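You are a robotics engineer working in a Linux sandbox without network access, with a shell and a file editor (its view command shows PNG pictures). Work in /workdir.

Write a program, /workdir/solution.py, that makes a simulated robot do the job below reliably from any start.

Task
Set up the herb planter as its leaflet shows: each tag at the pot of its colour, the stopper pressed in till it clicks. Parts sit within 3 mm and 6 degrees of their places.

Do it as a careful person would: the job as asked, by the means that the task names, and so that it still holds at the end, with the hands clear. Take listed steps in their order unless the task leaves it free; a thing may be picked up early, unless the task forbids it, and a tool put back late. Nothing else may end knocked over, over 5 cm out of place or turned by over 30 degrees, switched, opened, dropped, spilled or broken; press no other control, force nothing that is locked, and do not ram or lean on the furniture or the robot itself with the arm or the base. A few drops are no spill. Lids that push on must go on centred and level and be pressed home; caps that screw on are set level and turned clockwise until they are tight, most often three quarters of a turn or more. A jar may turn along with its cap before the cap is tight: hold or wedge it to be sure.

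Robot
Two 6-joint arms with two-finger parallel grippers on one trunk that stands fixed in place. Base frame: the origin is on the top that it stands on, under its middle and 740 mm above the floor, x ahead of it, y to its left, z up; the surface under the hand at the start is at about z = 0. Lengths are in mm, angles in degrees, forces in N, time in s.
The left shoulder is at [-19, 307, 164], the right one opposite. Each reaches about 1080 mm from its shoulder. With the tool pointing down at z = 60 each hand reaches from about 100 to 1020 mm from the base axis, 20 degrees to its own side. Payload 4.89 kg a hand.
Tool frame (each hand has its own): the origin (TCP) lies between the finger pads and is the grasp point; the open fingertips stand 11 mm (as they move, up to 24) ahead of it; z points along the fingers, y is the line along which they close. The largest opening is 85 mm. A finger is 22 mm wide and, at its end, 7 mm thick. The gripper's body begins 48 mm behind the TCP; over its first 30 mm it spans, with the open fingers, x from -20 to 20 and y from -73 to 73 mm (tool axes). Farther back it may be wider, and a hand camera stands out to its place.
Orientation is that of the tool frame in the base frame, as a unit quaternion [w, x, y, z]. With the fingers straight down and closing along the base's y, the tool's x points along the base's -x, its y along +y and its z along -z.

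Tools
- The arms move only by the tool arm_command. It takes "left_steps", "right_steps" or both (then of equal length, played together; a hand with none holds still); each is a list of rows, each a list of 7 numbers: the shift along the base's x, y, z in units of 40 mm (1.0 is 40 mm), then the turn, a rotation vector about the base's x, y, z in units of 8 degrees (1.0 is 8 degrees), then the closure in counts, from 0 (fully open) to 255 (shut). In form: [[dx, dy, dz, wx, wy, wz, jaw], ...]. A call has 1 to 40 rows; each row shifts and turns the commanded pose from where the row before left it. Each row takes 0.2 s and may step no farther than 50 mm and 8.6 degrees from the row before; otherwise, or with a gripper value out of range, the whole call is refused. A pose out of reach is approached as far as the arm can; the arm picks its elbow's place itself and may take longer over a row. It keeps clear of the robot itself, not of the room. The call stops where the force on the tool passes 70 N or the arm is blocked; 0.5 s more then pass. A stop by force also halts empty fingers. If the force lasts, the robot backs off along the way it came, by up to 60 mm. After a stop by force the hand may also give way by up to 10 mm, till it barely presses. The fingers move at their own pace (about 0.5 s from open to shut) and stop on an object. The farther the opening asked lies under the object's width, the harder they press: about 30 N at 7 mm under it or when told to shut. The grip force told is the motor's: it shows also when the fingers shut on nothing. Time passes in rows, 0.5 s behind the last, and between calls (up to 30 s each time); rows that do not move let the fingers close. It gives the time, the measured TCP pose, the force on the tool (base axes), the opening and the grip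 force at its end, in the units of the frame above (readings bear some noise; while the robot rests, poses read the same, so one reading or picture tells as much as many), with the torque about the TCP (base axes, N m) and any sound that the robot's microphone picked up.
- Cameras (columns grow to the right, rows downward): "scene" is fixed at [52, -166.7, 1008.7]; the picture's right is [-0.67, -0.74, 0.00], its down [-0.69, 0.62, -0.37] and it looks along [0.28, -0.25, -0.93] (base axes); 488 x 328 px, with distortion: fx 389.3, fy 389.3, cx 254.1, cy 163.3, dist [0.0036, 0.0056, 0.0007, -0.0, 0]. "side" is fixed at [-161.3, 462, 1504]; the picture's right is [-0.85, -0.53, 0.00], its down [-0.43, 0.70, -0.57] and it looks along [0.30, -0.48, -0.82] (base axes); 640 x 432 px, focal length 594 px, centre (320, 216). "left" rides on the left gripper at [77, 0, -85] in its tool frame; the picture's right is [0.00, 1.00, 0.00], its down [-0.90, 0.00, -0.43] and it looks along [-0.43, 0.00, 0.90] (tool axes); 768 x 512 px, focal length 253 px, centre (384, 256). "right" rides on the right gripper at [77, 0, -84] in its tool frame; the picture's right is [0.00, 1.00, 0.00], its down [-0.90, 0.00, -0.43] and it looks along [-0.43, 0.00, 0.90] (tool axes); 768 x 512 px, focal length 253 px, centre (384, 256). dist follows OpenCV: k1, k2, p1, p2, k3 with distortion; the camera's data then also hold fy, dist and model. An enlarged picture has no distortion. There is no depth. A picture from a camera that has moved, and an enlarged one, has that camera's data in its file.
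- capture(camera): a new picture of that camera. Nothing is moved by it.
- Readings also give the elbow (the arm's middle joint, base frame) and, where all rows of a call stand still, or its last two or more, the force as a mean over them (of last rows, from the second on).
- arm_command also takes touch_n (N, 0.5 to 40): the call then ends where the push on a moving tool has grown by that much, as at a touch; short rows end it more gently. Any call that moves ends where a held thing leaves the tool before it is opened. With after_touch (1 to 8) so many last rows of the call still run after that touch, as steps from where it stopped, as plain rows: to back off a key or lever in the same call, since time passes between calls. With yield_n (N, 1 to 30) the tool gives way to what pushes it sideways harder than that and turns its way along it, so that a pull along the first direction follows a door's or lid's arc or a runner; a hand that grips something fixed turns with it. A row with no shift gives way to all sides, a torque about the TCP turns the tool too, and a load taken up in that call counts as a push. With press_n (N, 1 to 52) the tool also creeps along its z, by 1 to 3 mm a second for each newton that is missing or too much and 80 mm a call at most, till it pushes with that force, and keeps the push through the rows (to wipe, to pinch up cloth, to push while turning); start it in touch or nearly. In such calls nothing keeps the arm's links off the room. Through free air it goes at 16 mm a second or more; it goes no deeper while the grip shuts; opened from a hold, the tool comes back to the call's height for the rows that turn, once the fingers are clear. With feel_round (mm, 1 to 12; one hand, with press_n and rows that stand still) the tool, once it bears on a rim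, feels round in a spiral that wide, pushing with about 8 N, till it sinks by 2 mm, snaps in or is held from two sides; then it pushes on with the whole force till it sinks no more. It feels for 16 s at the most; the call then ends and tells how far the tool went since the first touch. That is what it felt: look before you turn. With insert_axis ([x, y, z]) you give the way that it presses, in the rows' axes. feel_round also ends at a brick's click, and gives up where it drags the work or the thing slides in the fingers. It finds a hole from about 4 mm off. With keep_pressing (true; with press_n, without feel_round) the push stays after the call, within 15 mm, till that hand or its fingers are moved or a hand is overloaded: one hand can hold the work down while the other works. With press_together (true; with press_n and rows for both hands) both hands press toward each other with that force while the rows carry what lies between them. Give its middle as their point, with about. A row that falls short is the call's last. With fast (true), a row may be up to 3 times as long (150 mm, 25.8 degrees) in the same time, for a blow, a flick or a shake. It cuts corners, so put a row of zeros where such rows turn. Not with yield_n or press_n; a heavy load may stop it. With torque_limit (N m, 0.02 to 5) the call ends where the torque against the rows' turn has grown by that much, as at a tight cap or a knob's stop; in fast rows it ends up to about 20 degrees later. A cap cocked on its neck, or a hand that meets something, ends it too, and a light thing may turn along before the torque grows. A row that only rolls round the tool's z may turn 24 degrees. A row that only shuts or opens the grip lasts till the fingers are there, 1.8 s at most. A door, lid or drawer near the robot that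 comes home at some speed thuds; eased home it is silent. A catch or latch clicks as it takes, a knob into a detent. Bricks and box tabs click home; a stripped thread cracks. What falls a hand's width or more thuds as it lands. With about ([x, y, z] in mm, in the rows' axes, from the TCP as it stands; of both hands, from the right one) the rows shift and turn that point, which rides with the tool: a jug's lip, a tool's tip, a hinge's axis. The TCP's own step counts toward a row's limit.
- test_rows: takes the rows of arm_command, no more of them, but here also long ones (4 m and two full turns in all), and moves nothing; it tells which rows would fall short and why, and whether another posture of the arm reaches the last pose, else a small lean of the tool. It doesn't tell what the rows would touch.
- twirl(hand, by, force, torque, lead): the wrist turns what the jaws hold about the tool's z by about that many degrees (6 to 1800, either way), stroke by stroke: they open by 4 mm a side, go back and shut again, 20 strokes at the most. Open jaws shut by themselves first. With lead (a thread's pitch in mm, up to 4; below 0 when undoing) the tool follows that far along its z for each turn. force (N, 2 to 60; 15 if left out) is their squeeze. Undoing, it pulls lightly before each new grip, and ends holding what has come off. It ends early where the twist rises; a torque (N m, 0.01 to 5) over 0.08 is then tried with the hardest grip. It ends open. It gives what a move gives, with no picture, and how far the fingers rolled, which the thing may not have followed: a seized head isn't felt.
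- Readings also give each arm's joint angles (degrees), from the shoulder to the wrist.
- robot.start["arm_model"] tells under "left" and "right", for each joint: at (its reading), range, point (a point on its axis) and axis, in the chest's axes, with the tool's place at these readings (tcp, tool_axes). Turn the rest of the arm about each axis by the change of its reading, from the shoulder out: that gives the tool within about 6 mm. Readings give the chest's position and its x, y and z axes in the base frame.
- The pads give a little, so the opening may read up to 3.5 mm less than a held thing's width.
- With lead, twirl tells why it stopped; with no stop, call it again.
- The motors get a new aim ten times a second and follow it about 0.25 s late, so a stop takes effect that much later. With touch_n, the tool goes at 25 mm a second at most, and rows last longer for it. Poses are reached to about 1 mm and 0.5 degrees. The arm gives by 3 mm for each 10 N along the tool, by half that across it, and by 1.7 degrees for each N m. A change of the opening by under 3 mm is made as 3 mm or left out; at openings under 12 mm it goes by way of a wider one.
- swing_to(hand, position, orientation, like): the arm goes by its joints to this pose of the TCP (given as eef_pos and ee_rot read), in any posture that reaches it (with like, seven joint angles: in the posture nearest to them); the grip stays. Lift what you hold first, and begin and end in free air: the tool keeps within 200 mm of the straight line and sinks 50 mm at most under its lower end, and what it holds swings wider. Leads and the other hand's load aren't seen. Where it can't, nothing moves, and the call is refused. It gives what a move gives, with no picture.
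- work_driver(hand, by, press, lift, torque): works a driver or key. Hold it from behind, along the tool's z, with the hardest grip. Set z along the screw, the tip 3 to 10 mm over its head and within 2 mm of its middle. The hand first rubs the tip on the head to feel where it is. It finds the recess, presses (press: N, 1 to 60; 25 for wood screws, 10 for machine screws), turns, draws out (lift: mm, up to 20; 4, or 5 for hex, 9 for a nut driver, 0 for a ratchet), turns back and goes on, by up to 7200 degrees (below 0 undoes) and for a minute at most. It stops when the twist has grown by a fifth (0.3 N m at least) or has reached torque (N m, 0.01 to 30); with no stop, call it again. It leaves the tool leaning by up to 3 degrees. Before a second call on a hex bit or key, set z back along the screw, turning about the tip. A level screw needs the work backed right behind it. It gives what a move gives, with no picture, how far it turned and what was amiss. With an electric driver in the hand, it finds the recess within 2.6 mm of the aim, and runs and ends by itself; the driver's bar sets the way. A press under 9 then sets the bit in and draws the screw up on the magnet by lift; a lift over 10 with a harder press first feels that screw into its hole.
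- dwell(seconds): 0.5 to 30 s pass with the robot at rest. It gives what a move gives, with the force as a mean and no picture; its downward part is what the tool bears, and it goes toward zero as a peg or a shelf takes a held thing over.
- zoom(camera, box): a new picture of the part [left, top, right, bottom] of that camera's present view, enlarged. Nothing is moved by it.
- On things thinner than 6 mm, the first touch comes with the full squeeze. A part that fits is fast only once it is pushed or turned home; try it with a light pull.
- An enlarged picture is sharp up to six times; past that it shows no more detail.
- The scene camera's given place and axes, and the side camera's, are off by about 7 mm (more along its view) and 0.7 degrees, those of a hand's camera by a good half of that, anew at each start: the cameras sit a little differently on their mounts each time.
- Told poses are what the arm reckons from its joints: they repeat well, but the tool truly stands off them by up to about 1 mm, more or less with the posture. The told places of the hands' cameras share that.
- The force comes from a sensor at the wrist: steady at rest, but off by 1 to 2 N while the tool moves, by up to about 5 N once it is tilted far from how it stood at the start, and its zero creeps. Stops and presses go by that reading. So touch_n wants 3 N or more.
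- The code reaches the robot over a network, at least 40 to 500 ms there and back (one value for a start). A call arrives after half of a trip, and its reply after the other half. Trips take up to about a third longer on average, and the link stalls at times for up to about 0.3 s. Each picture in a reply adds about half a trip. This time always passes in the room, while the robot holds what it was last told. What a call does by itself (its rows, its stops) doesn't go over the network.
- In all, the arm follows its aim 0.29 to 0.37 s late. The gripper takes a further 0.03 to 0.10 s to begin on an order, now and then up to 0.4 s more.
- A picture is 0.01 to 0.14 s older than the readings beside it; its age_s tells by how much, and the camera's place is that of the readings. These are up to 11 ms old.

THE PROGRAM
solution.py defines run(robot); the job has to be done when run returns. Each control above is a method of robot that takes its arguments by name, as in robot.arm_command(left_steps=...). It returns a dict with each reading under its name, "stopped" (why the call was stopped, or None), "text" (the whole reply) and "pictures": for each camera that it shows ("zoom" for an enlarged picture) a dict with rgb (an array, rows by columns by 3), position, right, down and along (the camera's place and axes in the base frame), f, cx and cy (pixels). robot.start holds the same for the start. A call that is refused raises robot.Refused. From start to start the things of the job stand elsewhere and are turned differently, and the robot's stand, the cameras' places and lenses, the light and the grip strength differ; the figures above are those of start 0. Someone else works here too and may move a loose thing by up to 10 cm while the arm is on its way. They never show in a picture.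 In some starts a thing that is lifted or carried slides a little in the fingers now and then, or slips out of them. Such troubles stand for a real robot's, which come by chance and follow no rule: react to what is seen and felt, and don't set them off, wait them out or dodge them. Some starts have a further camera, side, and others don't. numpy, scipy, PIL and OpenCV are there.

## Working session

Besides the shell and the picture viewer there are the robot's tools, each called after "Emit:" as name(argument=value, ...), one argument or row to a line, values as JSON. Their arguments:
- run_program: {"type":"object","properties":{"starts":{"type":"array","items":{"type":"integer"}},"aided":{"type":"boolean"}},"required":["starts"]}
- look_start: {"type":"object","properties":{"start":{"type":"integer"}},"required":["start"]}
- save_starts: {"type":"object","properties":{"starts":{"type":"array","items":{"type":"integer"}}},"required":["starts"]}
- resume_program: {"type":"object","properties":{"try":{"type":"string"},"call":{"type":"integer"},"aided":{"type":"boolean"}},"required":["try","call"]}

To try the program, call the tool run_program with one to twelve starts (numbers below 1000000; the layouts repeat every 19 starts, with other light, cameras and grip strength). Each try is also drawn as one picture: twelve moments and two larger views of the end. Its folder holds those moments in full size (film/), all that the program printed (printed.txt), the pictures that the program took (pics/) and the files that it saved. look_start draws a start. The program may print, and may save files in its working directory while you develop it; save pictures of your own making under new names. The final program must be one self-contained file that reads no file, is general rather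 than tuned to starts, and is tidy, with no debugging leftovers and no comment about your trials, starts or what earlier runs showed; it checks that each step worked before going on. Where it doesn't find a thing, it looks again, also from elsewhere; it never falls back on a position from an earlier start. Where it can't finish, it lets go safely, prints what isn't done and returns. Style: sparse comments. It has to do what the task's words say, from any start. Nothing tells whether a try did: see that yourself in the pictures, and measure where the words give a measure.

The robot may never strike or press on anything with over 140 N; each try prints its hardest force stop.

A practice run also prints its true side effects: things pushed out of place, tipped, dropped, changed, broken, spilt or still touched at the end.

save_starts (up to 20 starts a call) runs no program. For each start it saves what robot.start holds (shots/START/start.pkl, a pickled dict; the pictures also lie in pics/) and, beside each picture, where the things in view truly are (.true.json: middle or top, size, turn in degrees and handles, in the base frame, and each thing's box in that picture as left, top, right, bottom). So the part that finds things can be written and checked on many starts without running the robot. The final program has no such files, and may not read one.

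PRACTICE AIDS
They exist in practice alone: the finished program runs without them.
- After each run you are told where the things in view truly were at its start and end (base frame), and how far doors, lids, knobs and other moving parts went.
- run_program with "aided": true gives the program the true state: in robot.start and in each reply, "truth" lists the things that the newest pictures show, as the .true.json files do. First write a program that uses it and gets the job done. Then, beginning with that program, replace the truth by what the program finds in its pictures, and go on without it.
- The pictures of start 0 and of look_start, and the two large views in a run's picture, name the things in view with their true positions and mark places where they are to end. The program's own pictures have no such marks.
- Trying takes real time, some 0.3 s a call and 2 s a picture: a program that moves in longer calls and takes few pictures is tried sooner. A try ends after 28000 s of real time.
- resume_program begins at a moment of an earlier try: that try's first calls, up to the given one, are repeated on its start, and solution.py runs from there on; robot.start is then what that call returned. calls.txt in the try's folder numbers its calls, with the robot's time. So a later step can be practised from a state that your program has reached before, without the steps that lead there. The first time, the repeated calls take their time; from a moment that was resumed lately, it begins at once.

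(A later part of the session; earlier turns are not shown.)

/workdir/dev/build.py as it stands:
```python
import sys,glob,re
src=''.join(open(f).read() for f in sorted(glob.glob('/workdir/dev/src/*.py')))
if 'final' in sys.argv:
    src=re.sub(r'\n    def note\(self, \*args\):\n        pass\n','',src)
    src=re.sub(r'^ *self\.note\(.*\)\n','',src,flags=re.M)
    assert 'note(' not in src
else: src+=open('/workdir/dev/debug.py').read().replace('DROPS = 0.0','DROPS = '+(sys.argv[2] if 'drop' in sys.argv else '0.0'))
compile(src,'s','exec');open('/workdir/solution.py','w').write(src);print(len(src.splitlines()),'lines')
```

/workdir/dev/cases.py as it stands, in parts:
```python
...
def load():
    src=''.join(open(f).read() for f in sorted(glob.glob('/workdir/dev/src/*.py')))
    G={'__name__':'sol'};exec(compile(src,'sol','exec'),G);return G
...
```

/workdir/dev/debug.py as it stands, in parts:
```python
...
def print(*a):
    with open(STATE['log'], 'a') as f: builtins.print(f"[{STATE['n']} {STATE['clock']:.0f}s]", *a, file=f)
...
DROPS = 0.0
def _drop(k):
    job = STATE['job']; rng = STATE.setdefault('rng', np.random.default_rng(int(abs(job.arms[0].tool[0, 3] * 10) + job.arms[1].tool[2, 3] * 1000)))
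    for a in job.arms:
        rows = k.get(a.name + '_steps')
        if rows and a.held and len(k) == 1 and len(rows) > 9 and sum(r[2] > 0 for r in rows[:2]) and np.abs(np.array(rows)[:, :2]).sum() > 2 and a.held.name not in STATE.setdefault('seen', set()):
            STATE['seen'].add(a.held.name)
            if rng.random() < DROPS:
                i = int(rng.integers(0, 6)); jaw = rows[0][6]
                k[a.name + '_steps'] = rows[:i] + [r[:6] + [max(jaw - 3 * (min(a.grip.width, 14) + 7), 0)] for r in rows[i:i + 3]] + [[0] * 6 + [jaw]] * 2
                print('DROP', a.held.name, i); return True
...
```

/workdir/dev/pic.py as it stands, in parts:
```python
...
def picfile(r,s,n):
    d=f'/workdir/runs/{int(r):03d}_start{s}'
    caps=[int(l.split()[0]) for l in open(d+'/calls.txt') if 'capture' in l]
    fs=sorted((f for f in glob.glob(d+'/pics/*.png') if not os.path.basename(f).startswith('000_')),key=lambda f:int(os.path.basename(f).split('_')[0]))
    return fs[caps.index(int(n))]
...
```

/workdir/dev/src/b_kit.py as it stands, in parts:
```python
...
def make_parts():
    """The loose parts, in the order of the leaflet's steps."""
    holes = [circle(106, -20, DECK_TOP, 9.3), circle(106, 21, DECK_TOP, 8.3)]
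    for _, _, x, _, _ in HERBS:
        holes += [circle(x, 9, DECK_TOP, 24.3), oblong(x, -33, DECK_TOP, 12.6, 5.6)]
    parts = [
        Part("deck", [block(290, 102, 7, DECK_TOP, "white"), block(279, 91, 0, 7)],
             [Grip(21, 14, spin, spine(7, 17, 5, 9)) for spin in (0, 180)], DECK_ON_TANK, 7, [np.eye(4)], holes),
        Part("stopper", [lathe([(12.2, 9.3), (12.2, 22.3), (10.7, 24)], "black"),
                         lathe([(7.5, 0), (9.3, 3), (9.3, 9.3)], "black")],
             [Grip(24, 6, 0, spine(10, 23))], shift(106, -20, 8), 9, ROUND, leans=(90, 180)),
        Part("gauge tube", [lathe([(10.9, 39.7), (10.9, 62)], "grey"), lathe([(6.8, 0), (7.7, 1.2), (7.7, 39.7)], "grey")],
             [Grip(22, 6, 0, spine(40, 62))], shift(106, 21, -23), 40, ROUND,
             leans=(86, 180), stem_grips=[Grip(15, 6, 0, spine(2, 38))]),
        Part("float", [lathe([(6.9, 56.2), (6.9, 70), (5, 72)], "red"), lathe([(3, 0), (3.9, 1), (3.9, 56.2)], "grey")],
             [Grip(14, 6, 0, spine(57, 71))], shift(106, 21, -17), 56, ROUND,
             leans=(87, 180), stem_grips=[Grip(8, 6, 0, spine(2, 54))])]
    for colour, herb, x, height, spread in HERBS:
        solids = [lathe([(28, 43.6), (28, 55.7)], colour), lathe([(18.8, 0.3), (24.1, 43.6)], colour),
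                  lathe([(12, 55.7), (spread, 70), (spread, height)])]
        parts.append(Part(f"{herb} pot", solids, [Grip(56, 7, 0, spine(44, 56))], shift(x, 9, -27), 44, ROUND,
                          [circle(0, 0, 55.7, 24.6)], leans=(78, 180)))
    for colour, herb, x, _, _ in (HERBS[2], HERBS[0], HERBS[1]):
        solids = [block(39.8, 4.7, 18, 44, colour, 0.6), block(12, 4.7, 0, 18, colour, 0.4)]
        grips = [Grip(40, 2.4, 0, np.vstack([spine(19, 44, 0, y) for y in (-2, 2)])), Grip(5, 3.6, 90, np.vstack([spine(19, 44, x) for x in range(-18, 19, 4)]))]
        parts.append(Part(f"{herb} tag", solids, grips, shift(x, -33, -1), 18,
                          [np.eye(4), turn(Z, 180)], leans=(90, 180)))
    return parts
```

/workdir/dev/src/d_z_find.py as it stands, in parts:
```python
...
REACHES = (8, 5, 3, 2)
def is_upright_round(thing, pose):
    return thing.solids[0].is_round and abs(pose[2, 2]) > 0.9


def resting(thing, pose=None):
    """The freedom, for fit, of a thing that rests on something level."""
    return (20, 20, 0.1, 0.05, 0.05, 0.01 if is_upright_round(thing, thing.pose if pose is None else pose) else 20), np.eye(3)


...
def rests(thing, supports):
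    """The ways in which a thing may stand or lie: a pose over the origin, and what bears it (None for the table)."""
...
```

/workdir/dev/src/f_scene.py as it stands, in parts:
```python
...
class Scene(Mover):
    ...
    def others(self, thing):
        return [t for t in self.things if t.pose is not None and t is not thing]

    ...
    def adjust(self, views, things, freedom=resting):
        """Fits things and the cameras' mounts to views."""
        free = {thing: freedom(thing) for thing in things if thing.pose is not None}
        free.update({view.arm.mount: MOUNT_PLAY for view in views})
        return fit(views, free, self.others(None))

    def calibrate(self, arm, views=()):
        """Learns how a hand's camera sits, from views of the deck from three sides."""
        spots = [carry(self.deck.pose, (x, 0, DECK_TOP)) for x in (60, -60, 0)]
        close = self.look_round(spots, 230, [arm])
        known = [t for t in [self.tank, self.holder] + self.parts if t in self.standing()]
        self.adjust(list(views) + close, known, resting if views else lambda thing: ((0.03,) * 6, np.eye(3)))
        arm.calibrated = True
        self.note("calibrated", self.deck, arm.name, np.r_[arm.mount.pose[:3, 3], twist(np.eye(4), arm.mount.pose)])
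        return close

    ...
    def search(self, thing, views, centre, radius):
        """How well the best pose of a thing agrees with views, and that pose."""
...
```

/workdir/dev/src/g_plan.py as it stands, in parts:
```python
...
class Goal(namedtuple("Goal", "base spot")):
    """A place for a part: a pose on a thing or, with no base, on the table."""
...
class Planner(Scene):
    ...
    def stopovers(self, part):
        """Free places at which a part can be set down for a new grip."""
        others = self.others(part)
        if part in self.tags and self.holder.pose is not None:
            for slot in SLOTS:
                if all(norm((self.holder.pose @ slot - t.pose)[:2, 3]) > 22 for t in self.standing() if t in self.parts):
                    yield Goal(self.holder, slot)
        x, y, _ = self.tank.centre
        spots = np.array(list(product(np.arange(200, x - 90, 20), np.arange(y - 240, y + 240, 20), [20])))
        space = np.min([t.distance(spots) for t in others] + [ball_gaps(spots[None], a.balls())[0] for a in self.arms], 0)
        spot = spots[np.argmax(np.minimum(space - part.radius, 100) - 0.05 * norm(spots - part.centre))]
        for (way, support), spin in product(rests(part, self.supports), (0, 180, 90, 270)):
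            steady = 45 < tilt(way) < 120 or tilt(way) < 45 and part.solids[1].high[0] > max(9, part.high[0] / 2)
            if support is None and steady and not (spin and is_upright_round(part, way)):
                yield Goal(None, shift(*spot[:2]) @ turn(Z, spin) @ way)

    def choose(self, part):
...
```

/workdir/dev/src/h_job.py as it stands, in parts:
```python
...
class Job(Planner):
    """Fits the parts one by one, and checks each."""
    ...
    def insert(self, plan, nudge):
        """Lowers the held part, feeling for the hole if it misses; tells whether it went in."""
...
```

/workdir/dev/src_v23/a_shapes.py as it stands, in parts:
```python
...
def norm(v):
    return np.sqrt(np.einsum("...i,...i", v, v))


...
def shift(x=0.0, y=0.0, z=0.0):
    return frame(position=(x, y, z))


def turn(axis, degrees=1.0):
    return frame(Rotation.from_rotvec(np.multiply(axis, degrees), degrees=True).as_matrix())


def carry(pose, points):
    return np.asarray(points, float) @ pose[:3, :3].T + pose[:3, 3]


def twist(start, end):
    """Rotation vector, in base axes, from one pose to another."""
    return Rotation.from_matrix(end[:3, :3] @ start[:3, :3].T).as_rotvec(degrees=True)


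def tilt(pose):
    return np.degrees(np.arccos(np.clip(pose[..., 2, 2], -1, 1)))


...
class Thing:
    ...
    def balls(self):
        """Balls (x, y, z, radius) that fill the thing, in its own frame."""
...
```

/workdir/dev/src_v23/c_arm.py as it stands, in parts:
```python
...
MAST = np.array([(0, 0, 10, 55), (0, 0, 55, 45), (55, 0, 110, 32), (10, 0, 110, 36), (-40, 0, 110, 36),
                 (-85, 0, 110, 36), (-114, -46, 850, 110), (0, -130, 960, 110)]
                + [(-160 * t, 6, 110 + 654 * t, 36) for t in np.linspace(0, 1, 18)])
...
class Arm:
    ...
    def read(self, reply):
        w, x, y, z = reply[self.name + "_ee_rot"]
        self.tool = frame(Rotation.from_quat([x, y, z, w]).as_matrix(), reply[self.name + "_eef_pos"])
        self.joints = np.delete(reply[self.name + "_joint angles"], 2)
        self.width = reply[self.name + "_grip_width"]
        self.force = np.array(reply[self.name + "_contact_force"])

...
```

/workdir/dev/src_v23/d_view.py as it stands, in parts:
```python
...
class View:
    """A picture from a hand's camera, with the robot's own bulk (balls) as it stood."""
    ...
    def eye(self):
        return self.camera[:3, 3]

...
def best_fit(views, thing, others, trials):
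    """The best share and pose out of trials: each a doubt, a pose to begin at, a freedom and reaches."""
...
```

```bash
cd /workdir && cat > /tmp/t5.py <<'E'
import sys,re;sys.path.insert(0,'/workdir/dev')
from cases import *
from multiprocessing import Pool
np.set_printoptions(suppress=True,precision=1,linewidth=200)
G=load();globals().update({k:v for k,v in G.items() if k not in('__name__',)})
def one(d):
    run,start=os.path.basename(d).split('_start')
    m=re.search(r'\[(\d+) \d+s\] +calibrated deck left',open(d+'/log.txt').read())
    if not m: return
    n=int(m[1]);D=pickle.load(open(d+'/rec.pkl','rb'));rec=D['rec'];S=pickle.load(open(d+'/snaps.pkl','rb'))
    class R: start=D['start']
    job=Job(R);by={t.name:t for t in job.things};left=job.arms[1]
    def state(s):
        for k,p,f in s['things']:
            if k in by: by[k].pose,by[k].fitted=(None if p is None else p.copy()),f
    def mk(v):
        T=v['told'];pic=dict(rgb=cv2.imread(picfile(run,start,v['n']))[...,::-1].copy(),position=T[:3,3],right=T[:3,0],down=T[:3,1],along=T[:3,2],f=v['focal'],cx=v['centre'][0]+.5,cy=v['centre'][1]+.5)
        return View(pic,left,v['balls'])
    s0=[s for s in S if s['views'][0]['n']>n][0];left.gain=s0['arms'][1]['gain']
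    caps=[i for i in range(n) if rec[i][0]=='capture' and rec[i][1]['camera']=='left'][-3:];views=[]
    for i in caps:
        r=[rec[j][2] for j in range(i) if rec[j][0]=='arm_command'][-1]
        for a in job.arms: a.read(r)
        pic=dict(rec[i][2]['pictures']['left'],rgb=cv2.imread(picfile(run,start,i+1))[...,::-1].copy())
        views.append(View(pic,left,np.vstack([MAST]+[a.balls() for a in job.arms])))
    later=[s for s in S if s['views'][0]['n']>n and all(v['arm']=='left' for v in s['views'])]
    multi=[s for s in later if len(s['views'])>1 and s['part'] in ('stopper','basil tag','gauge tube')]
    multi=list({(s['views'][0]['n'],s['part']):s for s in multi}.values())[-5:]
    single=[s for s in later if s['kind']=='track'][:12]
    MV={id(s):[mk(v) for v in s['views']] for s in multi+single}
    out=[]
    for name,fr in MODES.items():
        state(s0);left.mount.pose=np.eye(4)
        known=[t for t in [job.tank,job.holder]+job.parts if t.pose is not None]
        sh=job.adjust(views,known,fr);shares=[];errs=[]
        for s in multi+single:
            state(s);p=by[s['part']];t=s['truth'].get(p.name)
            if p.pose is None or not t or t[0]['tilt']>3 or tilt(p.pose)>3 or norm(p.centre-t[0]['centre'])>6: continue
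            e,pose=best_fit(MV[id(s)],p,job.others(p),[(0,p.pose,resting(p),REACHES)])
            if len(s['views'])>1: shares.append(e)
            else: errs.append(norm((carry(pose,p.middle)-t[0]['centre'])[:2]))
        out.append((np.mean(shares) if shares else np.nan,np.mean(errs) if errs else np.nan,np.max(errs) if errs else np.nan))
    print(run,start,*[f"| {a:.2f} {b:.1f} {c:.1f}" for a,b,c in out],flush=True)
    return out
MODES=dict(fixed=lambda t:((0.03,)*6,np.eye(3)),resting=resting,mid=lambda t:((1,1,.5,.05,.05,.3 if not is_upright_round(t,t.pose) else .01),np.eye(3)),z=lambda t:((20,20,2,.3,.3,20 if not is_upright_round(t,t.pose) else .01),np.eye(3)))
R=[r for r in Pool(2).map(one,sorted(glob.glob('/workdir/runs/02[1-4]_start*')),1) if r]
np.set_printoptions(precision=3);print(np.nanmean(R,0))
E
OMP_NUM_THREADS=1 timeout 570 python /tmp/t5.py
```

```text
021 55 | 0.82 0.8 1.3 | 0.84 1.1 1.3 | 0.84 1.1 1.4 | 0.84 1.1 1.4
021 46 | 0.81 0.6 1.2 | 0.81 0.8 1.5 | 0.81 0.7 1.5 | 0.81 0.7 1.5
021 56 | nan 0.9 1.4 | nan 0.6 1.0 | nan 0.6 1.1 | nan 0.6 1.0
021 58 | 0.68 1.4 2.7 | 0.79 1.3 1.7 | 0.82 1.2 1.4 | 0.83 1.2 1.4
022 44 | nan nan nan | nan nan nan | nan nan nan | nan nan nan
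022 47 | 0.86 0.8 1.4 | 0.85 0.9 1.6 | 0.85 0.8 1.5 | 0.86 0.7 1.3
022 48 | 0.70 0.8 2.0 | 0.54 1.2 2.3 | 0.59 0.9 2.0 | 0.53 1.2 2.3
022 49 | 0.82 0.8 1.6 | 0.84 0.9 1.6 | 0.83 0.9 1.7 | 0.80 1.0 2.0
022 50 | 0.85 0.8 1.8 | 0.83 1.0 2.3 | 0.83 0.9 2.0 | 0.83 0.8 1.8
022 51 | 0.87 0.5 1.0 | 0.88 0.4 0.9 | 0.86 0.4 0.9 | 0.87 0.4 0.7
022 52 | 0.75 1.0 2.5 | 0.86 0.8 1.2 | 0.83 0.9 1.3 | 0.85 0.8 1.2
022 53 | 0.70 2.4 3.4 | 0.85 1.2 1.6 | 0.85 1.1 1.7 | 0.82 1.0 2.2
022 54 | 0.85 0.9 1.5 | 0.85 0.7 1.5 | 0.85 0.7 1.3 | 0.86 0.7 1.3
022 59 | 0.80 0.6 1.2 | 0.84 0.3 0.8 | 0.84 0.3 0.8 | 0.83 0.4 0.8
022 60 | 0.83 0.7 1.3 | 0.82 0.9 1.9 | 0.82 0.8 1.6 | 0.82 0.6 0.9
022 65 | nan 2.0 2.5 | nan 1.2 3.2 | nan 1.1 2.8 | nan 1.0 2.7
023 57 | nan nan nan | nan nan nan | nan nan nan | nan nan nan
023 61 | 0.70 1.2 2.2 | 0.83 1.4 2.5 | 0.84 1.4 2.4 | 0.83 1.4 2.1
023 62 | nan 0.8 1.3 | nan 0.7 1.1 | nan 0.7 1.0 | nan 0.7 1.0
023 64 | nan 1.3 1.8 | nan 0.7 1.3 | nan 0.8 1.6 | nan 0.8 1.5
023 63 | nan 2.4 3.2 | nan 1.0 1.8 | nan 1.0 1.6 | nan 1.1 1.9
023 66 | 0.77 3.1 4.2 | 0.80 1.9 2.2 | 0.80 1.8 2.1 | 0.82 1.7 2.0
023 67 | nan 0.8 1.3 | nan 0.8 1.1 | nan 0.8 1.0 | nan 0.9 1.3
024 57 | nan 1.8 1.9 | nan 1.2 1.3 | nan 1.2 1.2 | nan 1.7 1.9
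023 68 | 0.87 0.6 0.9 | 0.88 0.5 0.8 | 0.88 0.5 0.8 | 0.88 0.6 1.0
024 62 | 0.69 1.7 2.9 | 0.83 0.3 0.7 | 0.83 0.4 0.7 | 0.85 0.6 0.9
024 63 | 0.68 1.7 2.2 | 0.87 1.1 1.8 | 0.86 1.0 1.7 | 0.86 1.2 1.9
024 67 | 0.82 0.8 1.3 | 0.82 0.8 1.3 | 0.83 0.7 1.0 | 0.83 0.7 1.1
024 68 | 0.83 0.7 1.0 | 0.86 0.7 0.9 | 0.85 0.7 1.0 | 0.84 0.8 1.2
[[0.784 1.177 1.893]
 [0.824 0.899 1.519]
 [0.825 0.863 1.452]
 [0.823 0.9   1.5  ]]
```

```bash
cd /workdir && python - <<'E'
s=open('/tmp/t5.py').read()
s=s.replace("sh=job.adjust(views,known,fr);","sh=[job.adjust(views,known,f) for f in fr];MM.append(np.r_[left.mount.pose[:3,3],twist(np.eye(4),left.mount.pose)]);")
s=s.replace("    out=[]\n    for name","    out=[];MM=[]\n    for name")
s=s.replace("for a,b,c in out],flush","for a,b,c in out],*(MM if start=='48' else []),flush")
i=s.index('MODES=dict');j=s.index('\nR=[r')
s=s[:i]+'''fx=lambda t:((0.03,)*6,np.eye(3));mid=lambda t:((1,1,.5,.05,.05,.3 if not is_upright_round(t,t.pose) else .01),np.eye(3))
MODES=dict(a=[mid],b=[fx,mid],c=[mid,mid],d=[staying],e=[staying,resting])'''+s[j:]
open('/tmp/t5.py','w').write(s)
E
OMP_NUM_THREADS=1 timeout 570 python /tmp/t5.py
```

```text
021 55 | 0.84 1.1 1.4 | 0.84 1.1 1.4 | 0.84 1.1 1.3 | 0.84 1.1 1.4 | 0.84 1.1 1.4
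021 46 | 0.81 0.7 1.5 | 0.81 0.7 1.5 | 0.81 0.7 1.4 | 0.82 0.7 1.4 | 0.81 0.8 1.5
021 56 | nan 0.6 1.1 | nan 0.7 1.1 | nan 0.6 1.1 | nan 0.8 1.2 | nan 0.6 1.1
021 58 | 0.82 1.2 1.4 | 0.82 1.3 1.5 | 0.82 1.2 1.3 | 0.79 1.4 1.8 | 0.79 1.3 1.7
022 44 | nan nan nan | nan nan nan | nan nan nan | nan nan nan | nan nan nan
022 47 | 0.85 0.8 1.5 | 0.85 0.8 1.5 | 0.85 0.7 1.5 | 0.87 0.8 1.6 | 0.85 0.8 1.6
022 48 | 0.59 0.9 2.0 | 0.60 0.9 2.1 | 0.57 0.9 1.9 | 0.67 0.9 2.2 | 0.53 1.1 2.2 [  2.3   1.5 -13.1  -0.   -0.1   0.3] [  2.4   1.5 -13.1  -0.   -0.2   0.3] [  2.5   1.8 -13.1   0.   -0.2   0.4] [  2.1   1.2 -13.1  -0.1  -0.1   0.2] [  2.7   1.4 -13.2  -0.   -0.3   0.5]
022 49 | 0.83 0.9 1.7 | 0.83 0.9 1.7 | 0.83 0.9 1.7 | 0.84 0.9 1.6 | 0.84 0.9 1.6
022 50 | 0.83 0.9 2.0 | 0.83 0.9 2.1 | 0.83 0.8 2.0 | 0.83 0.9 2.0 | 0.83 1.0 2.2
022 51 | 0.86 0.4 0.9 | 0.87 0.4 0.9 | 0.88 0.4 0.8 | 0.87 0.4 1.0 | 0.88 0.4 0.9
022 52 | 0.83 0.9 1.3 | 0.84 0.9 1.5 | 0.85 0.8 1.3 | 0.80 0.9 1.9 | 0.85 0.8 1.6
022 53 | 0.85 1.1 1.7 | 0.85 1.1 1.8 | 0.85 1.1 1.7 | 0.86 1.2 1.7 | 0.85 1.2 1.6
022 54 | 0.85 0.7 1.3 | 0.86 0.7 1.3 | 0.85 0.7 1.4 | 0.86 0.7 1.4 | 0.85 0.7 1.4
022 59 | 0.84 0.3 0.8 | 0.84 0.3 0.8 | 0.83 0.3 0.8 | 0.83 0.3 0.9 | 0.83 0.3 0.9
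022 60 | 0.82 0.8 1.6 | 0.82 0.8 1.6 | 0.82 0.8 1.5 | 0.82 0.8 1.8 | 0.82 0.9 1.8
022 65 | nan 1.1 2.8 | nan 1.1 2.7 | nan 1.0 2.7 | nan 1.0 2.5 | nan 1.1 3.0
023 57 | nan nan nan | nan nan nan | nan nan nan | nan nan nan | nan nan nan
023 61 | 0.84 1.4 2.4 | 0.84 1.4 2.4 | 0.82 1.4 2.3 | 0.84 1.4 2.5 | 0.84 1.5 2.5
023 62 | nan 0.7 1.0 | nan 0.7 1.0 | nan 0.7 1.0 | nan 0.7 1.2 | nan 0.7 1.0
023 64 | nan 0.8 1.6 | nan 0.7 1.1 | nan 0.7 1.4 | nan 0.6 1.2 | nan 0.7 1.3
023 63 | nan 1.0 1.6 | nan 1.0 1.4 | nan 1.0 1.4 | nan 1.1 1.5 | nan 1.0 1.5
023 67 | nan 0.8 1.0 | nan 0.8 1.0 | nan 0.8 1.0 | nan 0.8 1.0 | nan 0.8 1.1
023 66 | 0.80 1.8 2.1 | 0.80 1.9 2.1 | 0.83 1.8 2.0 | 0.79 1.9 2.1 | 0.82 1.8 2.0
023 68 | 0.88 0.5 0.8 | 0.88 0.5 0.8 | 0.88 0.5 0.8 | 0.88 0.5 0.8 | 0.88 0.5 0.8
024 57 | nan 1.2 1.2 | nan 1.2 1.2 | nan 1.1 1.2 | nan 1.4 1.4 | nan 1.2 1.3
024 62 | 0.83 0.4 0.7 | 0.83 0.4 0.7 | 0.84 0.4 0.7 | 0.84 0.5 0.7 | 0.83 0.3 0.6
024 63 | 0.86 1.0 1.7 | 0.85 1.0 1.6 | 0.86 1.0 1.6 | 0.86 1.1 1.9 | 0.85 1.0 1.5
024 67 | 0.83 0.7 1.0 | 0.83 0.7 1.0 | 0.83 0.7 1.0 | 0.83 0.7 1.1 | 0.82 0.7 1.1
024 68 | 0.85 0.7 1.0 | 0.85 0.7 1.0 | 0.85 0.7 1.0 | 0.85 0.6 0.9 | 0.86 0.7 0.9
[[0.825 0.863 1.452]
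 [0.826 0.861 1.441]
 [0.827 0.847 1.408]
 [0.83  0.894 1.516]
 [0.823 0.883 1.49 ]]
```

```bash
cd /workdir && python - <<'E'
def sub(f,a,b,n=1):
    p='/workdir/dev/src/'+f;s=open(p).read();assert s.count(a)>=1,(f,a);open(p,'w').write(s.replace(a,b) if n==0 else s.replace(a,b,n))
sub('f_scene.py','resting if views else lambda thing: ((0.03,) * 6, np.eye(3)))','resting if views else staying)')
sub('b_kit.py','leans=(78, 180)','leans=(78, 90, 180)')
sub('g_plan.py','''        for (way, support), spin in product(rests(part, self.supports), (0, 180, 90, 270)):
            steady = 45 < tilt(way) < 120 or tilt(way) < 45 and part.solids[1].high[0] > max(9, part.high[0] / 2)
            if support is None and steady and not (spin and is_upright_round(part, way)):
                yield Goal(None, shift(*spot[:2]) @ turn(Z, spin) @ way)
''','''        standing, *lying = [way for way, support in rests(part, self.supports) if support is None]
        steady = part is self.stopper or part in self.pots
        for way in [standing] * steady + [turn(Z, spin) @ way for way in lying[:1] for spin in (0, 180, 90, 270)]:
            yield Goal(None, shift(*spot[:2]) @ way)
''')
E
grep -n "def stopovers" -A22 dev/src/g_plan.py
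```

```text
130:    def stopovers(self, part):
131-        """Free places at which a part can be set down for a new grip."""
132-        others = self.others(part)
133-        if part in self.tags and self.holder.pose is not None:
134-            for slot in SLOTS:
135-                if all(norm((self.holder.pose @ slot - t.pose)[:2, 3]) > 22 for t in self.standing() if t in self.parts):
136-                    yield Goal(self.holder, slot)
137-        x, y, _ = self.tank.centre
138-        spots = np.array(list(product(np.arange(200, x - 90, 20), np.arange(y - 240, y + 240, 20), [20])))
139-        space = np.min([t.distance(spots) for t in others] + [ball_gaps(spots[None], a.balls())[0] for a in self.arms], 0)
140-        spot = spots[np.argmax(np.minimum(space - part.radius, 100) - 0.05 * norm(spots - part.centre))]
141-        standing, *lying = [way for way, support in rests(part, self.supports) if support is None]
142-        steady = part is self.stopper or part in self.pots
143-        for way in [standing] * steady + [turn(Z, spin) @ way for way in lying[:1] for spin in (0, 180, 90, 270)]:
144-            yield Goal(None, shift(*spot[:2]) @ way)
145-
146-    def choose(self, part):
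147-        """The plan for a part's next move: to its seat or, if that is much easier, to a stopover; None if there is none."""
148-        seat, here = Goal(self.base_of(part), part.seat), part.pose
149-        best = self.plan(part, seat, 40)
150-        for goal in list(self.stopovers(part)) if best.cost > 6 else ():
151-            part.pose = goal.pose
152-            later = self.plan(part, seat, min(best.cost - 3, 12))
```

```bash
cd /workdir && python - <<'E'
def sub(f,a,b,n=1):
    p='/workdir/dev/src/'+f;s=open(p).read();assert s.count(a)>=1,(f,a);open(p,'w').write(s.replace(a,b) if n==0 else s.replace(a,b,n))
sub('g_plan.py','''        steady = part is self.stopper or part in self.pots
        for way in [standing] * steady + [turn(Z, spin) @ way for way in lying[:1] for spin in (0, 180, 90, 270)]:
            yield Goal(None, shift(*spot[:2]) @ way)
''','''        steady = part in (self.deck, self.stopper, *self.pots)
        for way, spin in product([standing] * steady + lying[:1], (0, 180, 90, 270)):
            if not (spin and is_upright_round(part, way)):
                yield Goal(None, shift(*spot[:2]) @ turn(Z, spin) @ way)
''')
s=open('dev/debug.py').read()
s=s.replace("if rng.random() < DROPS:\n                i = int(rng.integers(0, 6))","if rng.random() < DROPS * (0.3 if a.held.name == 'deck' else 0.7 if 'pot' in a.held.name else 1.3):\n                i = int(rng.integers(1, 7))")
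open('dev/debug.py','w').write(s)
E
python dev/build.py drop 0.5
```

```text
1889 lines
```

Emit:
run_program(
  starts=[69,70,71,72,73,74,75,77],
  aided=true,
)

```text
start 69: the program ran to its end; ended at 1282 s after 486 calls; force stops 0; side effects: none; picture: runs/025_start69/film.png
truly, at the start (base frame, mm): planter deck middle [165.0, -158.0, 9.0], turned -110.0 degrees; orange basil pot middle [286.0, 125.0, 46.0], turned -93.0 degrees; orange basil tag middle [303.0, -425.0, 27.0], turned -94.0 degrees; blue chive pot middle [442.0, 77.0, 57.0], turned 112.0 degrees; blue chive tag middle [299.0, -479.0, 27.0], turned -94.0 degrees; yellow thyme pot middle [171.0, 72.0, 44.0], turned 53.0 degrees; yellow thyme tag middle [307.0, -370.0, 27.0], turned -94.0 degrees; gauge tube middle [524.0, -414.0, 31.0], turned -168.0 degrees; gauge float middle [365.0, -429.0, 41.0], turned -94.0 degrees; filler stopper middle [374.0, -555.0, 12.0], turned -153.0 degrees; herb planter leaflet middle [638.0, -161.0, 133.0], turned -91.0 degrees; planter tank middle [433.0, -160.0, 34.0], turned -90.0 degrees; planter parts holder middle [335.0, -427.0, 12.0], turned -94.0 degrees
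truly, at the end (base frame, mm): planter deck middle [433.0, -160.0, 70.0], turned -90.0 degrees; orange basil pot middle [442.0, -61.0, 80.0], turned -95.0 degrees; orange basil tag middle [400.0, -61.0, 82.0], turned -90.0 degrees; blue chive pot middle [442.0, -130.0, 91.0], turned 93.0 degrees; blue chive tag middle [401.0, -130.0, 82.0], turned 90.0 degrees; yellow thyme pot middle [442.0, -200.0, 78.0], turned 107.0 degrees; yellow thyme tag middle [400.0, -200.0, 82.0], turned -90.0 degrees; gauge tube middle [454.0, -266.0, 69.0], turned 175.0 degrees; gauge float middle [454.0, -266.0, 80.0], turned -24.0 degrees; filler stopper middle [413.0, -266.0, 81.0], turned -45.0 degrees
[58 184s] Fitting the stopper: what the hand held has slipped out
[68 209s] Fitting the stopper: no hand gets at the stopper
[146 417s] Fitting the gauge tube: what the hand held has slipped out
[204 557s] Fitting the basil pot: what the hand held has slipped out
[245 663s] Fitting the chive pot: what the hand held has slipped out
[278 748s] Fitting the thyme pot: things do not stand as they did
[313 841s] Fitting the thyme tag: what the hand held has slipped out
[397 1032s] Fitting the chive tag: what the hand held has slipped out

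start 70: the program ran to its end; ended at 1125 s after 408 calls; force stops 0; side effects: none; picture: runs/025_start70/film.png
truly, at the start (base frame, mm): planter deck middle [193.0, -95.0, 9.0], turned -78.0 degrees; orange basil pot middle [295.0, 260.0, 46.0], turned 61.0 degrees; orange basil tag middle [278.0, -383.0, 27.0], turned -72.0 degrees; blue chive pot middle [461.0, 163.0, 57.0], turned 96.0 degrees; blue chive tag middle [295.0, -435.0, 27.0], turned -72.0 degrees; yellow thyme pot middle [208.0, 170.0, 44.0], turned -174.0 degrees; yellow thyme tag middle [261.0, -330.0, 27.0], turned -72.0 degrees; gauge tube middle [130.0, -290.0, 31.0], turned 172.0 degrees; gauge float middle [337.0, -364.0, 41.0], turned -72.0 degrees; filler stopper middle [341.0, -513.0, 12.0], turned 118.0 degrees; herb planter leaflet middle [568.0, -118.0, 133.0], turned -85.0 degrees; planter tank middle [383.0, -110.0, 34.0], turned -90.0 degrees; planter parts holder middle [308.0, -373.0, 12.0], turned -72.0 degrees
truly, at the end (base frame, mm): planter deck middle [382.0, -110.0, 70.0], turned -90.0 degrees; orange basil pot middle [391.0, -9.0, 80.0], turned 42.0 degrees; orange basil tag middle [350.0, -10.0, 82.0], turned 91.0 degrees; blue chive pot middle [392.0, -80.0, 91.0], turned 66.0 degrees; blue chive tag middle [349.0, -80.0, 82.0], turned 90.0 degrees; yellow thyme pot middle [391.0, -150.0, 78.0], turned -97.0 degrees; yellow thyme tag middle [349.0, -150.0, 82.0], turned -90.0 degrees; gauge tube middle [404.0, -216.0, 69.0], turned 126.0 degrees; gauge float middle [405.0, -216.0, 80.0], turned 35.0 degrees; filler stopper middle [363.0, -216.0, 81.0], turned 15.0 degrees
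[51 168s] Fitting the stopper: what the hand held has slipped out
[124 359s] Fitting the gauge tube: what the hand held has slipped out
[163 463s] Fitting the float: what the hand held has slipped out
[265 735s] Fitting the thyme pot: what the hand held has slipped out
[321 875s] Fitting the basil tag: the fingers did not get around the basil tag
[338 928s] Fitting the basil tag: what the hand held has slipped out
[359 999s] Fitting the basil tag: the fingers did not get around the basil tag
[408 1125s] The planter is set up.

start 71: the program ran to its end; ended at 744 s after 293 calls; force stops 0; side effects: none; picture: runs/025_start71/film.png
truly, at the start (base frame, mm): planter deck middle [160.0, -202.0, 9.0], turned 119.0 degrees; orange basil pot middle [354.0, 139.0, 46.0], turned 52.0 degrees; orange basil tag middle [327.0, -483.0, 27.0], turned -101.0 degrees; blue chive pot middle [368.0, 35.0, 57.0], turned -109.0 degrees; blue chive tag middle [317.0, -536.0, 27.0], turned -101.0 degrees; yellow thyme pot middle [232.0, 30.0, 44.0], turned 148.0 degrees; yellow thyme tag middle [338.0, -429.0, 27.0], turned -101.0 degrees; gauge tube middle [237.0, -556.0, 31.0], turned 126.0 degrees; gauge float middle [388.0, -494.0, 41.0], turned -101.0 degrees; filler stopper middle [301.0, -615.0, 12.0], turned 87.0 degrees; herb planter leaflet middle [561.0, -114.0, 133.0], turned -92.0 degrees; planter parts holder middle [359.0, -489.0, 12.0], turned -101.0 degrees; planter tank middle [383.0, -210.0, 34.0], turned -90.0 degrees; return spring middle [378.0, 253.0, 40.0], turned -90.0 degrees; return spring middle [378.0, 307.0, 40.0], turned -90.0 degrees; spring holder middle [378.0, 280.0, 16.0], turned -90.0 degrees
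truly, at the end (base frame, mm): planter deck middle [383.0, -210.0, 70.0], turned -90.0 degrees; orange basil pot middle [392.0, -110.0, 80.0], turned 33.0 degrees; orange basil tag middle [351.0, -110.0, 82.0], turned -90.0 degrees; blue chive pot middle [392.0, -180.0, 91.0], turned -49.0 degrees; blue chive tag middle [351.0, -180.0, 82.0], turned 91.0 degrees; yellow thyme pot middle [392.0, -250.0, 78.0], turned 96.0 degrees; yellow thyme tag middle [351.0, -249.0, 82.0], turned -90.0 degrees; gauge tube middle [404.0, -316.0, 69.0], turned 142.0 degrees; gauge float middle [404.0, -317.0, 80.0], turned -141.0 degrees; filler stopper middle [363.0, -316.0, 81.0], turned 136.0 degrees
[117 297s] Fitting the basil pot: what the hand held has slipped out
[159 394s] Fitting the chive pot: what the hand held has slipped out
[239 596s] Fitting the basil tag: what the hand held has slipped out
[293 744s] The planter is set up.

start 72: the program ran to its end; ended at 1287 s after 396 calls; force stops 0; side effects: none; picture: runs/025_start72/film.png
truly, at the start (base frame, mm): planter deck middle [208.0, -114.0, 9.0], turned -81.0 degrees; orange basil pot middle [368.0, 165.0, 46.0], turned 12.0 degrees; orange basil tag middle [331.0, -369.0, 27.0], turned -90.0 degrees; blue chive pot middle [373.0, 79.0, 57.0], turned -180.0 degrees; blue chive tag middle [332.0, -424.0, 27.0], turned -90.0 degrees; yellow thyme pot middle [247.0, 155.0, 44.0], turned 73.0 degrees; yellow thyme tag middle [331.0, -314.0, 27.0], turned -90.0 degrees; gauge tube middle [255.0, -366.0, 31.0], turned -55.0 degrees; gauge float middle [393.0, -369.0, 41.0], turned -90.0 degrees; filler stopper middle [324.0, -486.0, 12.0], turned 76.0 degrees; herb planter leaflet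 middle [559.0, -59.0, 133.0], turned -86.0 degrees; planter tank middle [383.0, -110.0, 34.0], turned -90.0 degrees; planter parts holder middle [363.0, -369.0, 12.0], turned -90.0 degrees; return spring middle [378.0, 353.0, 40.0], turned -90.0 degrees
truly, at the end (base frame, mm): planter deck middle [383.0, -110.0, 70.0], turned -90.0 degrees; orange basil pot middle [393.0, -11.0, 80.0], turned -124.0 degrees; orange basil tag middle [331.0, -369.0, 27.0], turned -90.0 degrees; blue chive pot middle [427.0, 116.0, 27.0], turned 177.0 degrees; blue chive tag middle [331.0, -424.0, 27.0], turned -89.0 degrees; yellow thyme pot middle [247.0, 155.0, 44.0], turned 73.0 degrees; yellow thyme tag middle [331.0, -314.0, 27.0], turned -90.0 degrees; gauge tube middle [404.0, -216.0, 69.0], turned -33.0 degrees; gauge float middle [405.0, -215.0, 80.0], turned -145.0 degrees; filler stopper middle [364.0, -216.0, 81.0], turned 6.0 degrees
[98 243s] Fitting the float: what the hand held has slipped out
[117 294s] Fitting the float: the fingers did not close on the float
[137 345s] Fitting the float: the fingers did not close on the float
[173 453s] Fitting the float: the fingers did not close on the float
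[194 505s] Fitting the float: the fingers did not close on the float
[260 655s] Fitting the basil pot: what the hand held has slipped out
[300 752s] Fitting the chive pot: what the hand held has slipped out
[347 948s] Fitting the chive pot: things do not stand as they did

start 73: the program ran to its end; ended at 556 s after 151 calls; force stops 0; side effects: none; picture: runs/025_start73/film.png
truly, at the start (base frame, mm): planter deck middle [197.0, -117.0, 9.0], turned -116.0 degrees; orange basil pot middle [438.0, 257.0, 46.0], turned 67.0 degrees; orange basil tag middle [313.0, -378.0, 27.0], turned -93.0 degrees; blue chive pot middle [412.0, 173.0, 57.0], turned -93.0 degrees; blue chive tag middle [310.0, -433.0, 27.0], turned -93.0 degrees; yellow thyme pot middle [201.0, 109.0, 44.0], turned -79.0 degrees; yellow thyme tag middle [315.0, -324.0, 27.0], turned -93.0 degrees; gauge tube middle [247.0, -484.0, 31.0], turned 158.0 degrees; gauge float middle [375.0, -382.0, 41.0], turned -93.0 degrees; filler stopper middle [416.0, -419.0, 12.0], turned -92.0 degrees; planter parts holder middle [345.0, -380.0, 12.0], turned -93.0 degrees; herb planter leaflet middle [583.0, -82.0, 133.0], turned -92.0 degrees; planter tank middle [383.0, -110.0, 34.0], turned -90.0 degrees
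truly, at the end (base frame, mm): planter deck middle [383.0, -110.0, 70.0], turned -90.0 degrees; orange basil pot middle [438.0, 257.0, 46.0], turned 67.0 degrees; orange basil tag middle [313.0, -378.0, 27.0], turned -93.0 degrees; blue chive pot middle [412.0, 173.0, 57.0], turned -93.0 degrees; blue chive tag middle [310.0, -433.0, 27.0], turned -93.0 degrees; yellow thyme pot middle [201.0, 109.0, 44.0], turned -79.0 degrees; yellow thyme tag middle [315.0, -324.0, 27.0], turned -93.0 degrees; gauge tube middle [145.0, -447.0, 10.0], turned -27.0 degrees; gauge float middle [375.0, -382.0, 41.0], turned -93.0 degrees; filler stopper middle [363.0, -216.0, 81.0], turned -18.0 degrees
[79 218s] Fitting the gauge tube: what the hand held has slipped out
[89 243s] Fitting the gauge tube: no hand gets at the gauge tube
[95 275s] Fitting the gauge tube: no hand gets at the gauge tube
[101 299s] Fitting the gauge tube: no hand gets at the gauge tube
[107 329s] Fitting the gauge tube: no hand gets at the gauge tube
[113 357s] Fitting the gauge tube: no hand gets at the gauge tube
[119 386s] Fitting the gauge tube: no hand gets at the gauge tube
[125 414s] Fitting the gauge tube: no hand gets at the gauge tube

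start 74: the program ran to its end; ended at 1231 s after 500 calls; force stops 0; side effects: chive pot was dropped, not set down; thyme pot was dropped, not set down; basil pot was dropped, not set down; picture: runs/025_start74/film.png
truly, at the start (base frame, mm): planter deck middle [238.0, -111.0, 9.0], turned 86.0 degrees; orange basil pot middle [381.0, 270.0, 46.0], turned 104.0 degrees; orange basil tag middle [321.0, -389.0, 27.0], turned -89.0 degrees; blue chive pot middle [293.0, 112.0, 57.0], turned 162.0 degrees; blue chive tag middle [322.0, -444.0, 27.0], turned -89.0 degrees; yellow thyme pot middle [237.0, 212.0, 44.0], turned 43.0 degrees; yellow thyme tag middle [320.0, -334.0, 27.0], turned -89.0 degrees; gauge tube middle [101.0, -123.0, 31.0], turned 21.0 degrees; gauge float middle [383.0, -388.0, 41.0], turned -89.0 degrees; filler stopper middle [439.0, -445.0, 12.0], turned -77.0 degrees; herb planter leaflet middle [574.0, -29.0, 133.0], turned -95.0 degrees; planter tank middle [383.0, -110.0, 34.0], turned -90.0 degrees; planter parts holder middle [353.0, -388.0, 12.0], turned -89.0 degrees
truly, at the end (base frame, mm): planter deck middle [383.0, -110.0, 70.0], turned -90.0 degrees; orange basil pot middle [393.0, -10.0, 80.0], turned 145.0 degrees; orange basil tag middle [350.0, -10.0, 82.0], turned 90.0 degrees; blue chive pot middle [393.0, -80.0, 91.0], turned 142.0 degrees; blue chive tag middle [351.0, -79.0, 82.0], turned 89.0 degrees; yellow thyme pot middle [392.0, -150.0, 78.0], turned 117.0 degrees; yellow thyme tag middle [350.0, -150.0, 82.0], turned -90.0 degrees; gauge tube middle [404.0, -216.0, 69.0], turned 54.0 degrees; gauge float middle [404.0, -216.0, 80.0], turned -62.0 degrees; filler stopper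 middle [363.0, -216.0, 81.0], turned -26.0 degrees
[58 188s] Fitting the stopper: what the hand held has slipped out
[126 344s] Fitting the gauge tube: what the hand held has slipped out
[164 421s] Fitting the float: what the hand held has slipped out
[202 498s] Fitting the basil pot: what the hand held has slipped out
[241 596s] Fitting the chive pot: what the hand held has slipped out
[280 687s] Fitting the thyme pot: what the hand held has slipped out
[318 778s] Fitting the thyme tag: what the hand held has slipped out
[356 861s] Fitting the basil tag: what the hand held has slipped out

start 75: the program ran to its end; ended at 1223 s after 514 calls; force stops 0; side effects: none; picture: runs/025_start75/film.png
truly, at the start (base frame, mm): planter deck middle [197.0, -203.0, 9.0], turned 120.0 degrees; orange basil pot middle [354.0, 111.0, 46.0], turned 97.0 degrees; orange basil tag middle [297.0, -523.0, 27.0], turned -82.0 degrees; blue chive pot middle [418.0, -38.0, 57.0], turned -3.0 degrees; blue chive tag middle [305.0, -578.0, 27.0], turned -82.0 degrees; yellow thyme pot middle [316.0, 19.0, 44.0], turned -23.0 degrees; yellow thyme tag middle [289.0, -469.0, 27.0], turned -82.0 degrees; gauge tube middle [195.0, -396.0, 31.0], turned 105.0 degrees; gauge float middle [358.0, -514.0, 41.0], turned -82.0 degrees; filler stopper middle [350.0, -626.0, 13.0], turned 2.0 degrees; herb planter leaflet middle [629.0, -203.0, 133.0], turned -93.0 degrees; planter tank middle [433.0, -260.0, 34.0], turned -90.0 degrees; planter parts holder middle [328.0, -519.0, 12.0], turned -82.0 degrees; return spring middle [428.0, 203.0, 40.0], turned -90.0 degrees; return spring middle [428.0, 257.0, 40.0], turned -90.0 degrees; post cap middle [333.0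, 225.0, 10.0], turned -90.0 degrees
truly, at the end (base frame, mm): planter deck middle [432.0, -258.0, 70.0], turned -90.0 degrees; orange basil pot middle [441.0, -158.0, 80.0], turned -31.0 degrees; orange basil tag middle [398.0, -158.0, 82.0], turned 90.0 degrees; blue chive pot middle [441.0, -229.0, 91.0], turned -23.0 degrees; blue chive tag middle [399.0, -229.0, 82.0], turned -91.0 degrees; yellow thyme pot middle [441.0, -299.0, 78.0], turned -28.0 degrees; yellow thyme tag middle [399.0, -298.0, 82.0], turned -90.0 degrees; gauge tube middle [453.0, -365.0, 69.0], turned 127.0 degrees; gauge float middle [453.0, -366.0, 80.0], turned 21.0 degrees; filler stopper middle [412.0, -364.0, 81.0], turned 155.0 degrees
[59 190s] Fitting the stopper: what the hand held has slipped out
[125 336s] Fitting the gauge tube: what the hand held has slipped out
[168 440s] Fitting the float: what the hand held has slipped out
[187 479s] Fitting the float: the fingers did not close on the float
[206 520s] Fitting the float: the fingers did not close on the float
[225 560s] Fitting the float: the fingers did not close on the float
[290 698s] Fitting the basil pot: what the hand held has slipped out
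[340 800s] Fitting the thyme pot: things do not stand as they did

start 77: the program ran to its end; ended at 894 s after 352 calls; force stops 0; side effects: none; picture: runs/025_start77/film.png
truly, at the start (base frame, mm): planter deck middle [127.0, -153.0, 9.0], turned 5.0 degrees; orange basil pot middle [305.0, 111.0, 46.0], turned -132.0 degrees; orange basil tag middle [345.0, -486.0, 27.0], turned -81.0 degrees; blue chive pot middle [423.0, 40.0, 57.0], turned -21.0 degrees; blue chive tag middle [353.0, -540.0, 27.0], turned -81.0 degrees; yellow thyme pot middle [198.0, 25.0, 44.0], turned -101.0 degrees; yellow thyme tag middle [336.0, -431.0, 27.0], turned -81.0 degrees; gauge tube middle [242.0, -392.0, 31.0], turned -3.0 degrees; gauge float middle [406.0, -476.0, 41.0], turned -81.0 degrees; filler stopper middle [457.0, -527.0, 12.0], turned 79.0 degrees; planter tank middle [383.0, -210.0, 34.0], turned -90.0 degrees; herb planter leaflet middle [572.0, -227.0, 133.0], turned -90.0 degrees; planter parts holder middle [376.0, -481.0, 12.0], turned -81.0 degrees; return spring middle [378.0, 253.0, 40.0], turned -90.0 degrees; return spring middle [378.0, 307.0, 40.0], turned -90.0 degrees; spring holder middle [378.0, 280.0, 16.0], turned -90.0 degrees
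truly, at the end (base frame, mm): planter deck middle [383.0, -209.0, 70.0], turned -90.0 degrees; orange basil pot middle [393.0, -109.0, 80.0], turned -162.0 degrees; orange basil tag middle [350.0, -109.0, 82.0], turned 90.0 degrees; blue chive pot middle [392.0, -180.0, 91.0], turned -42.0 degrees; blue chive tag middle [351.0, -179.0, 82.0], turned 90.0 degrees; yellow thyme pot middle [392.0, -249.0, 78.0], turned -152.0 degrees; yellow thyme tag middle [350.0, -249.0, 82.0], turned -90.0 degrees; gauge tube middle [404.0, -316.0, 69.0], turned -75.0 degrees; gauge float middle [405.0, -315.0, 80.0], turned -111.0 degrees; filler stopper middle [363.0, -315.0, 81.0], turned -115.0 degrees
[21 90s] Fitting the deck: things do not stand as they did
[61 192s] Fitting the stopper: what the hand held has slipped out
[163 456s] Fitting the gauge tube: what the hand held has slipped out
[279 712s] Fitting the thyme tag: what the hand held has slipped out
[352 894s] The planter is set up.
```

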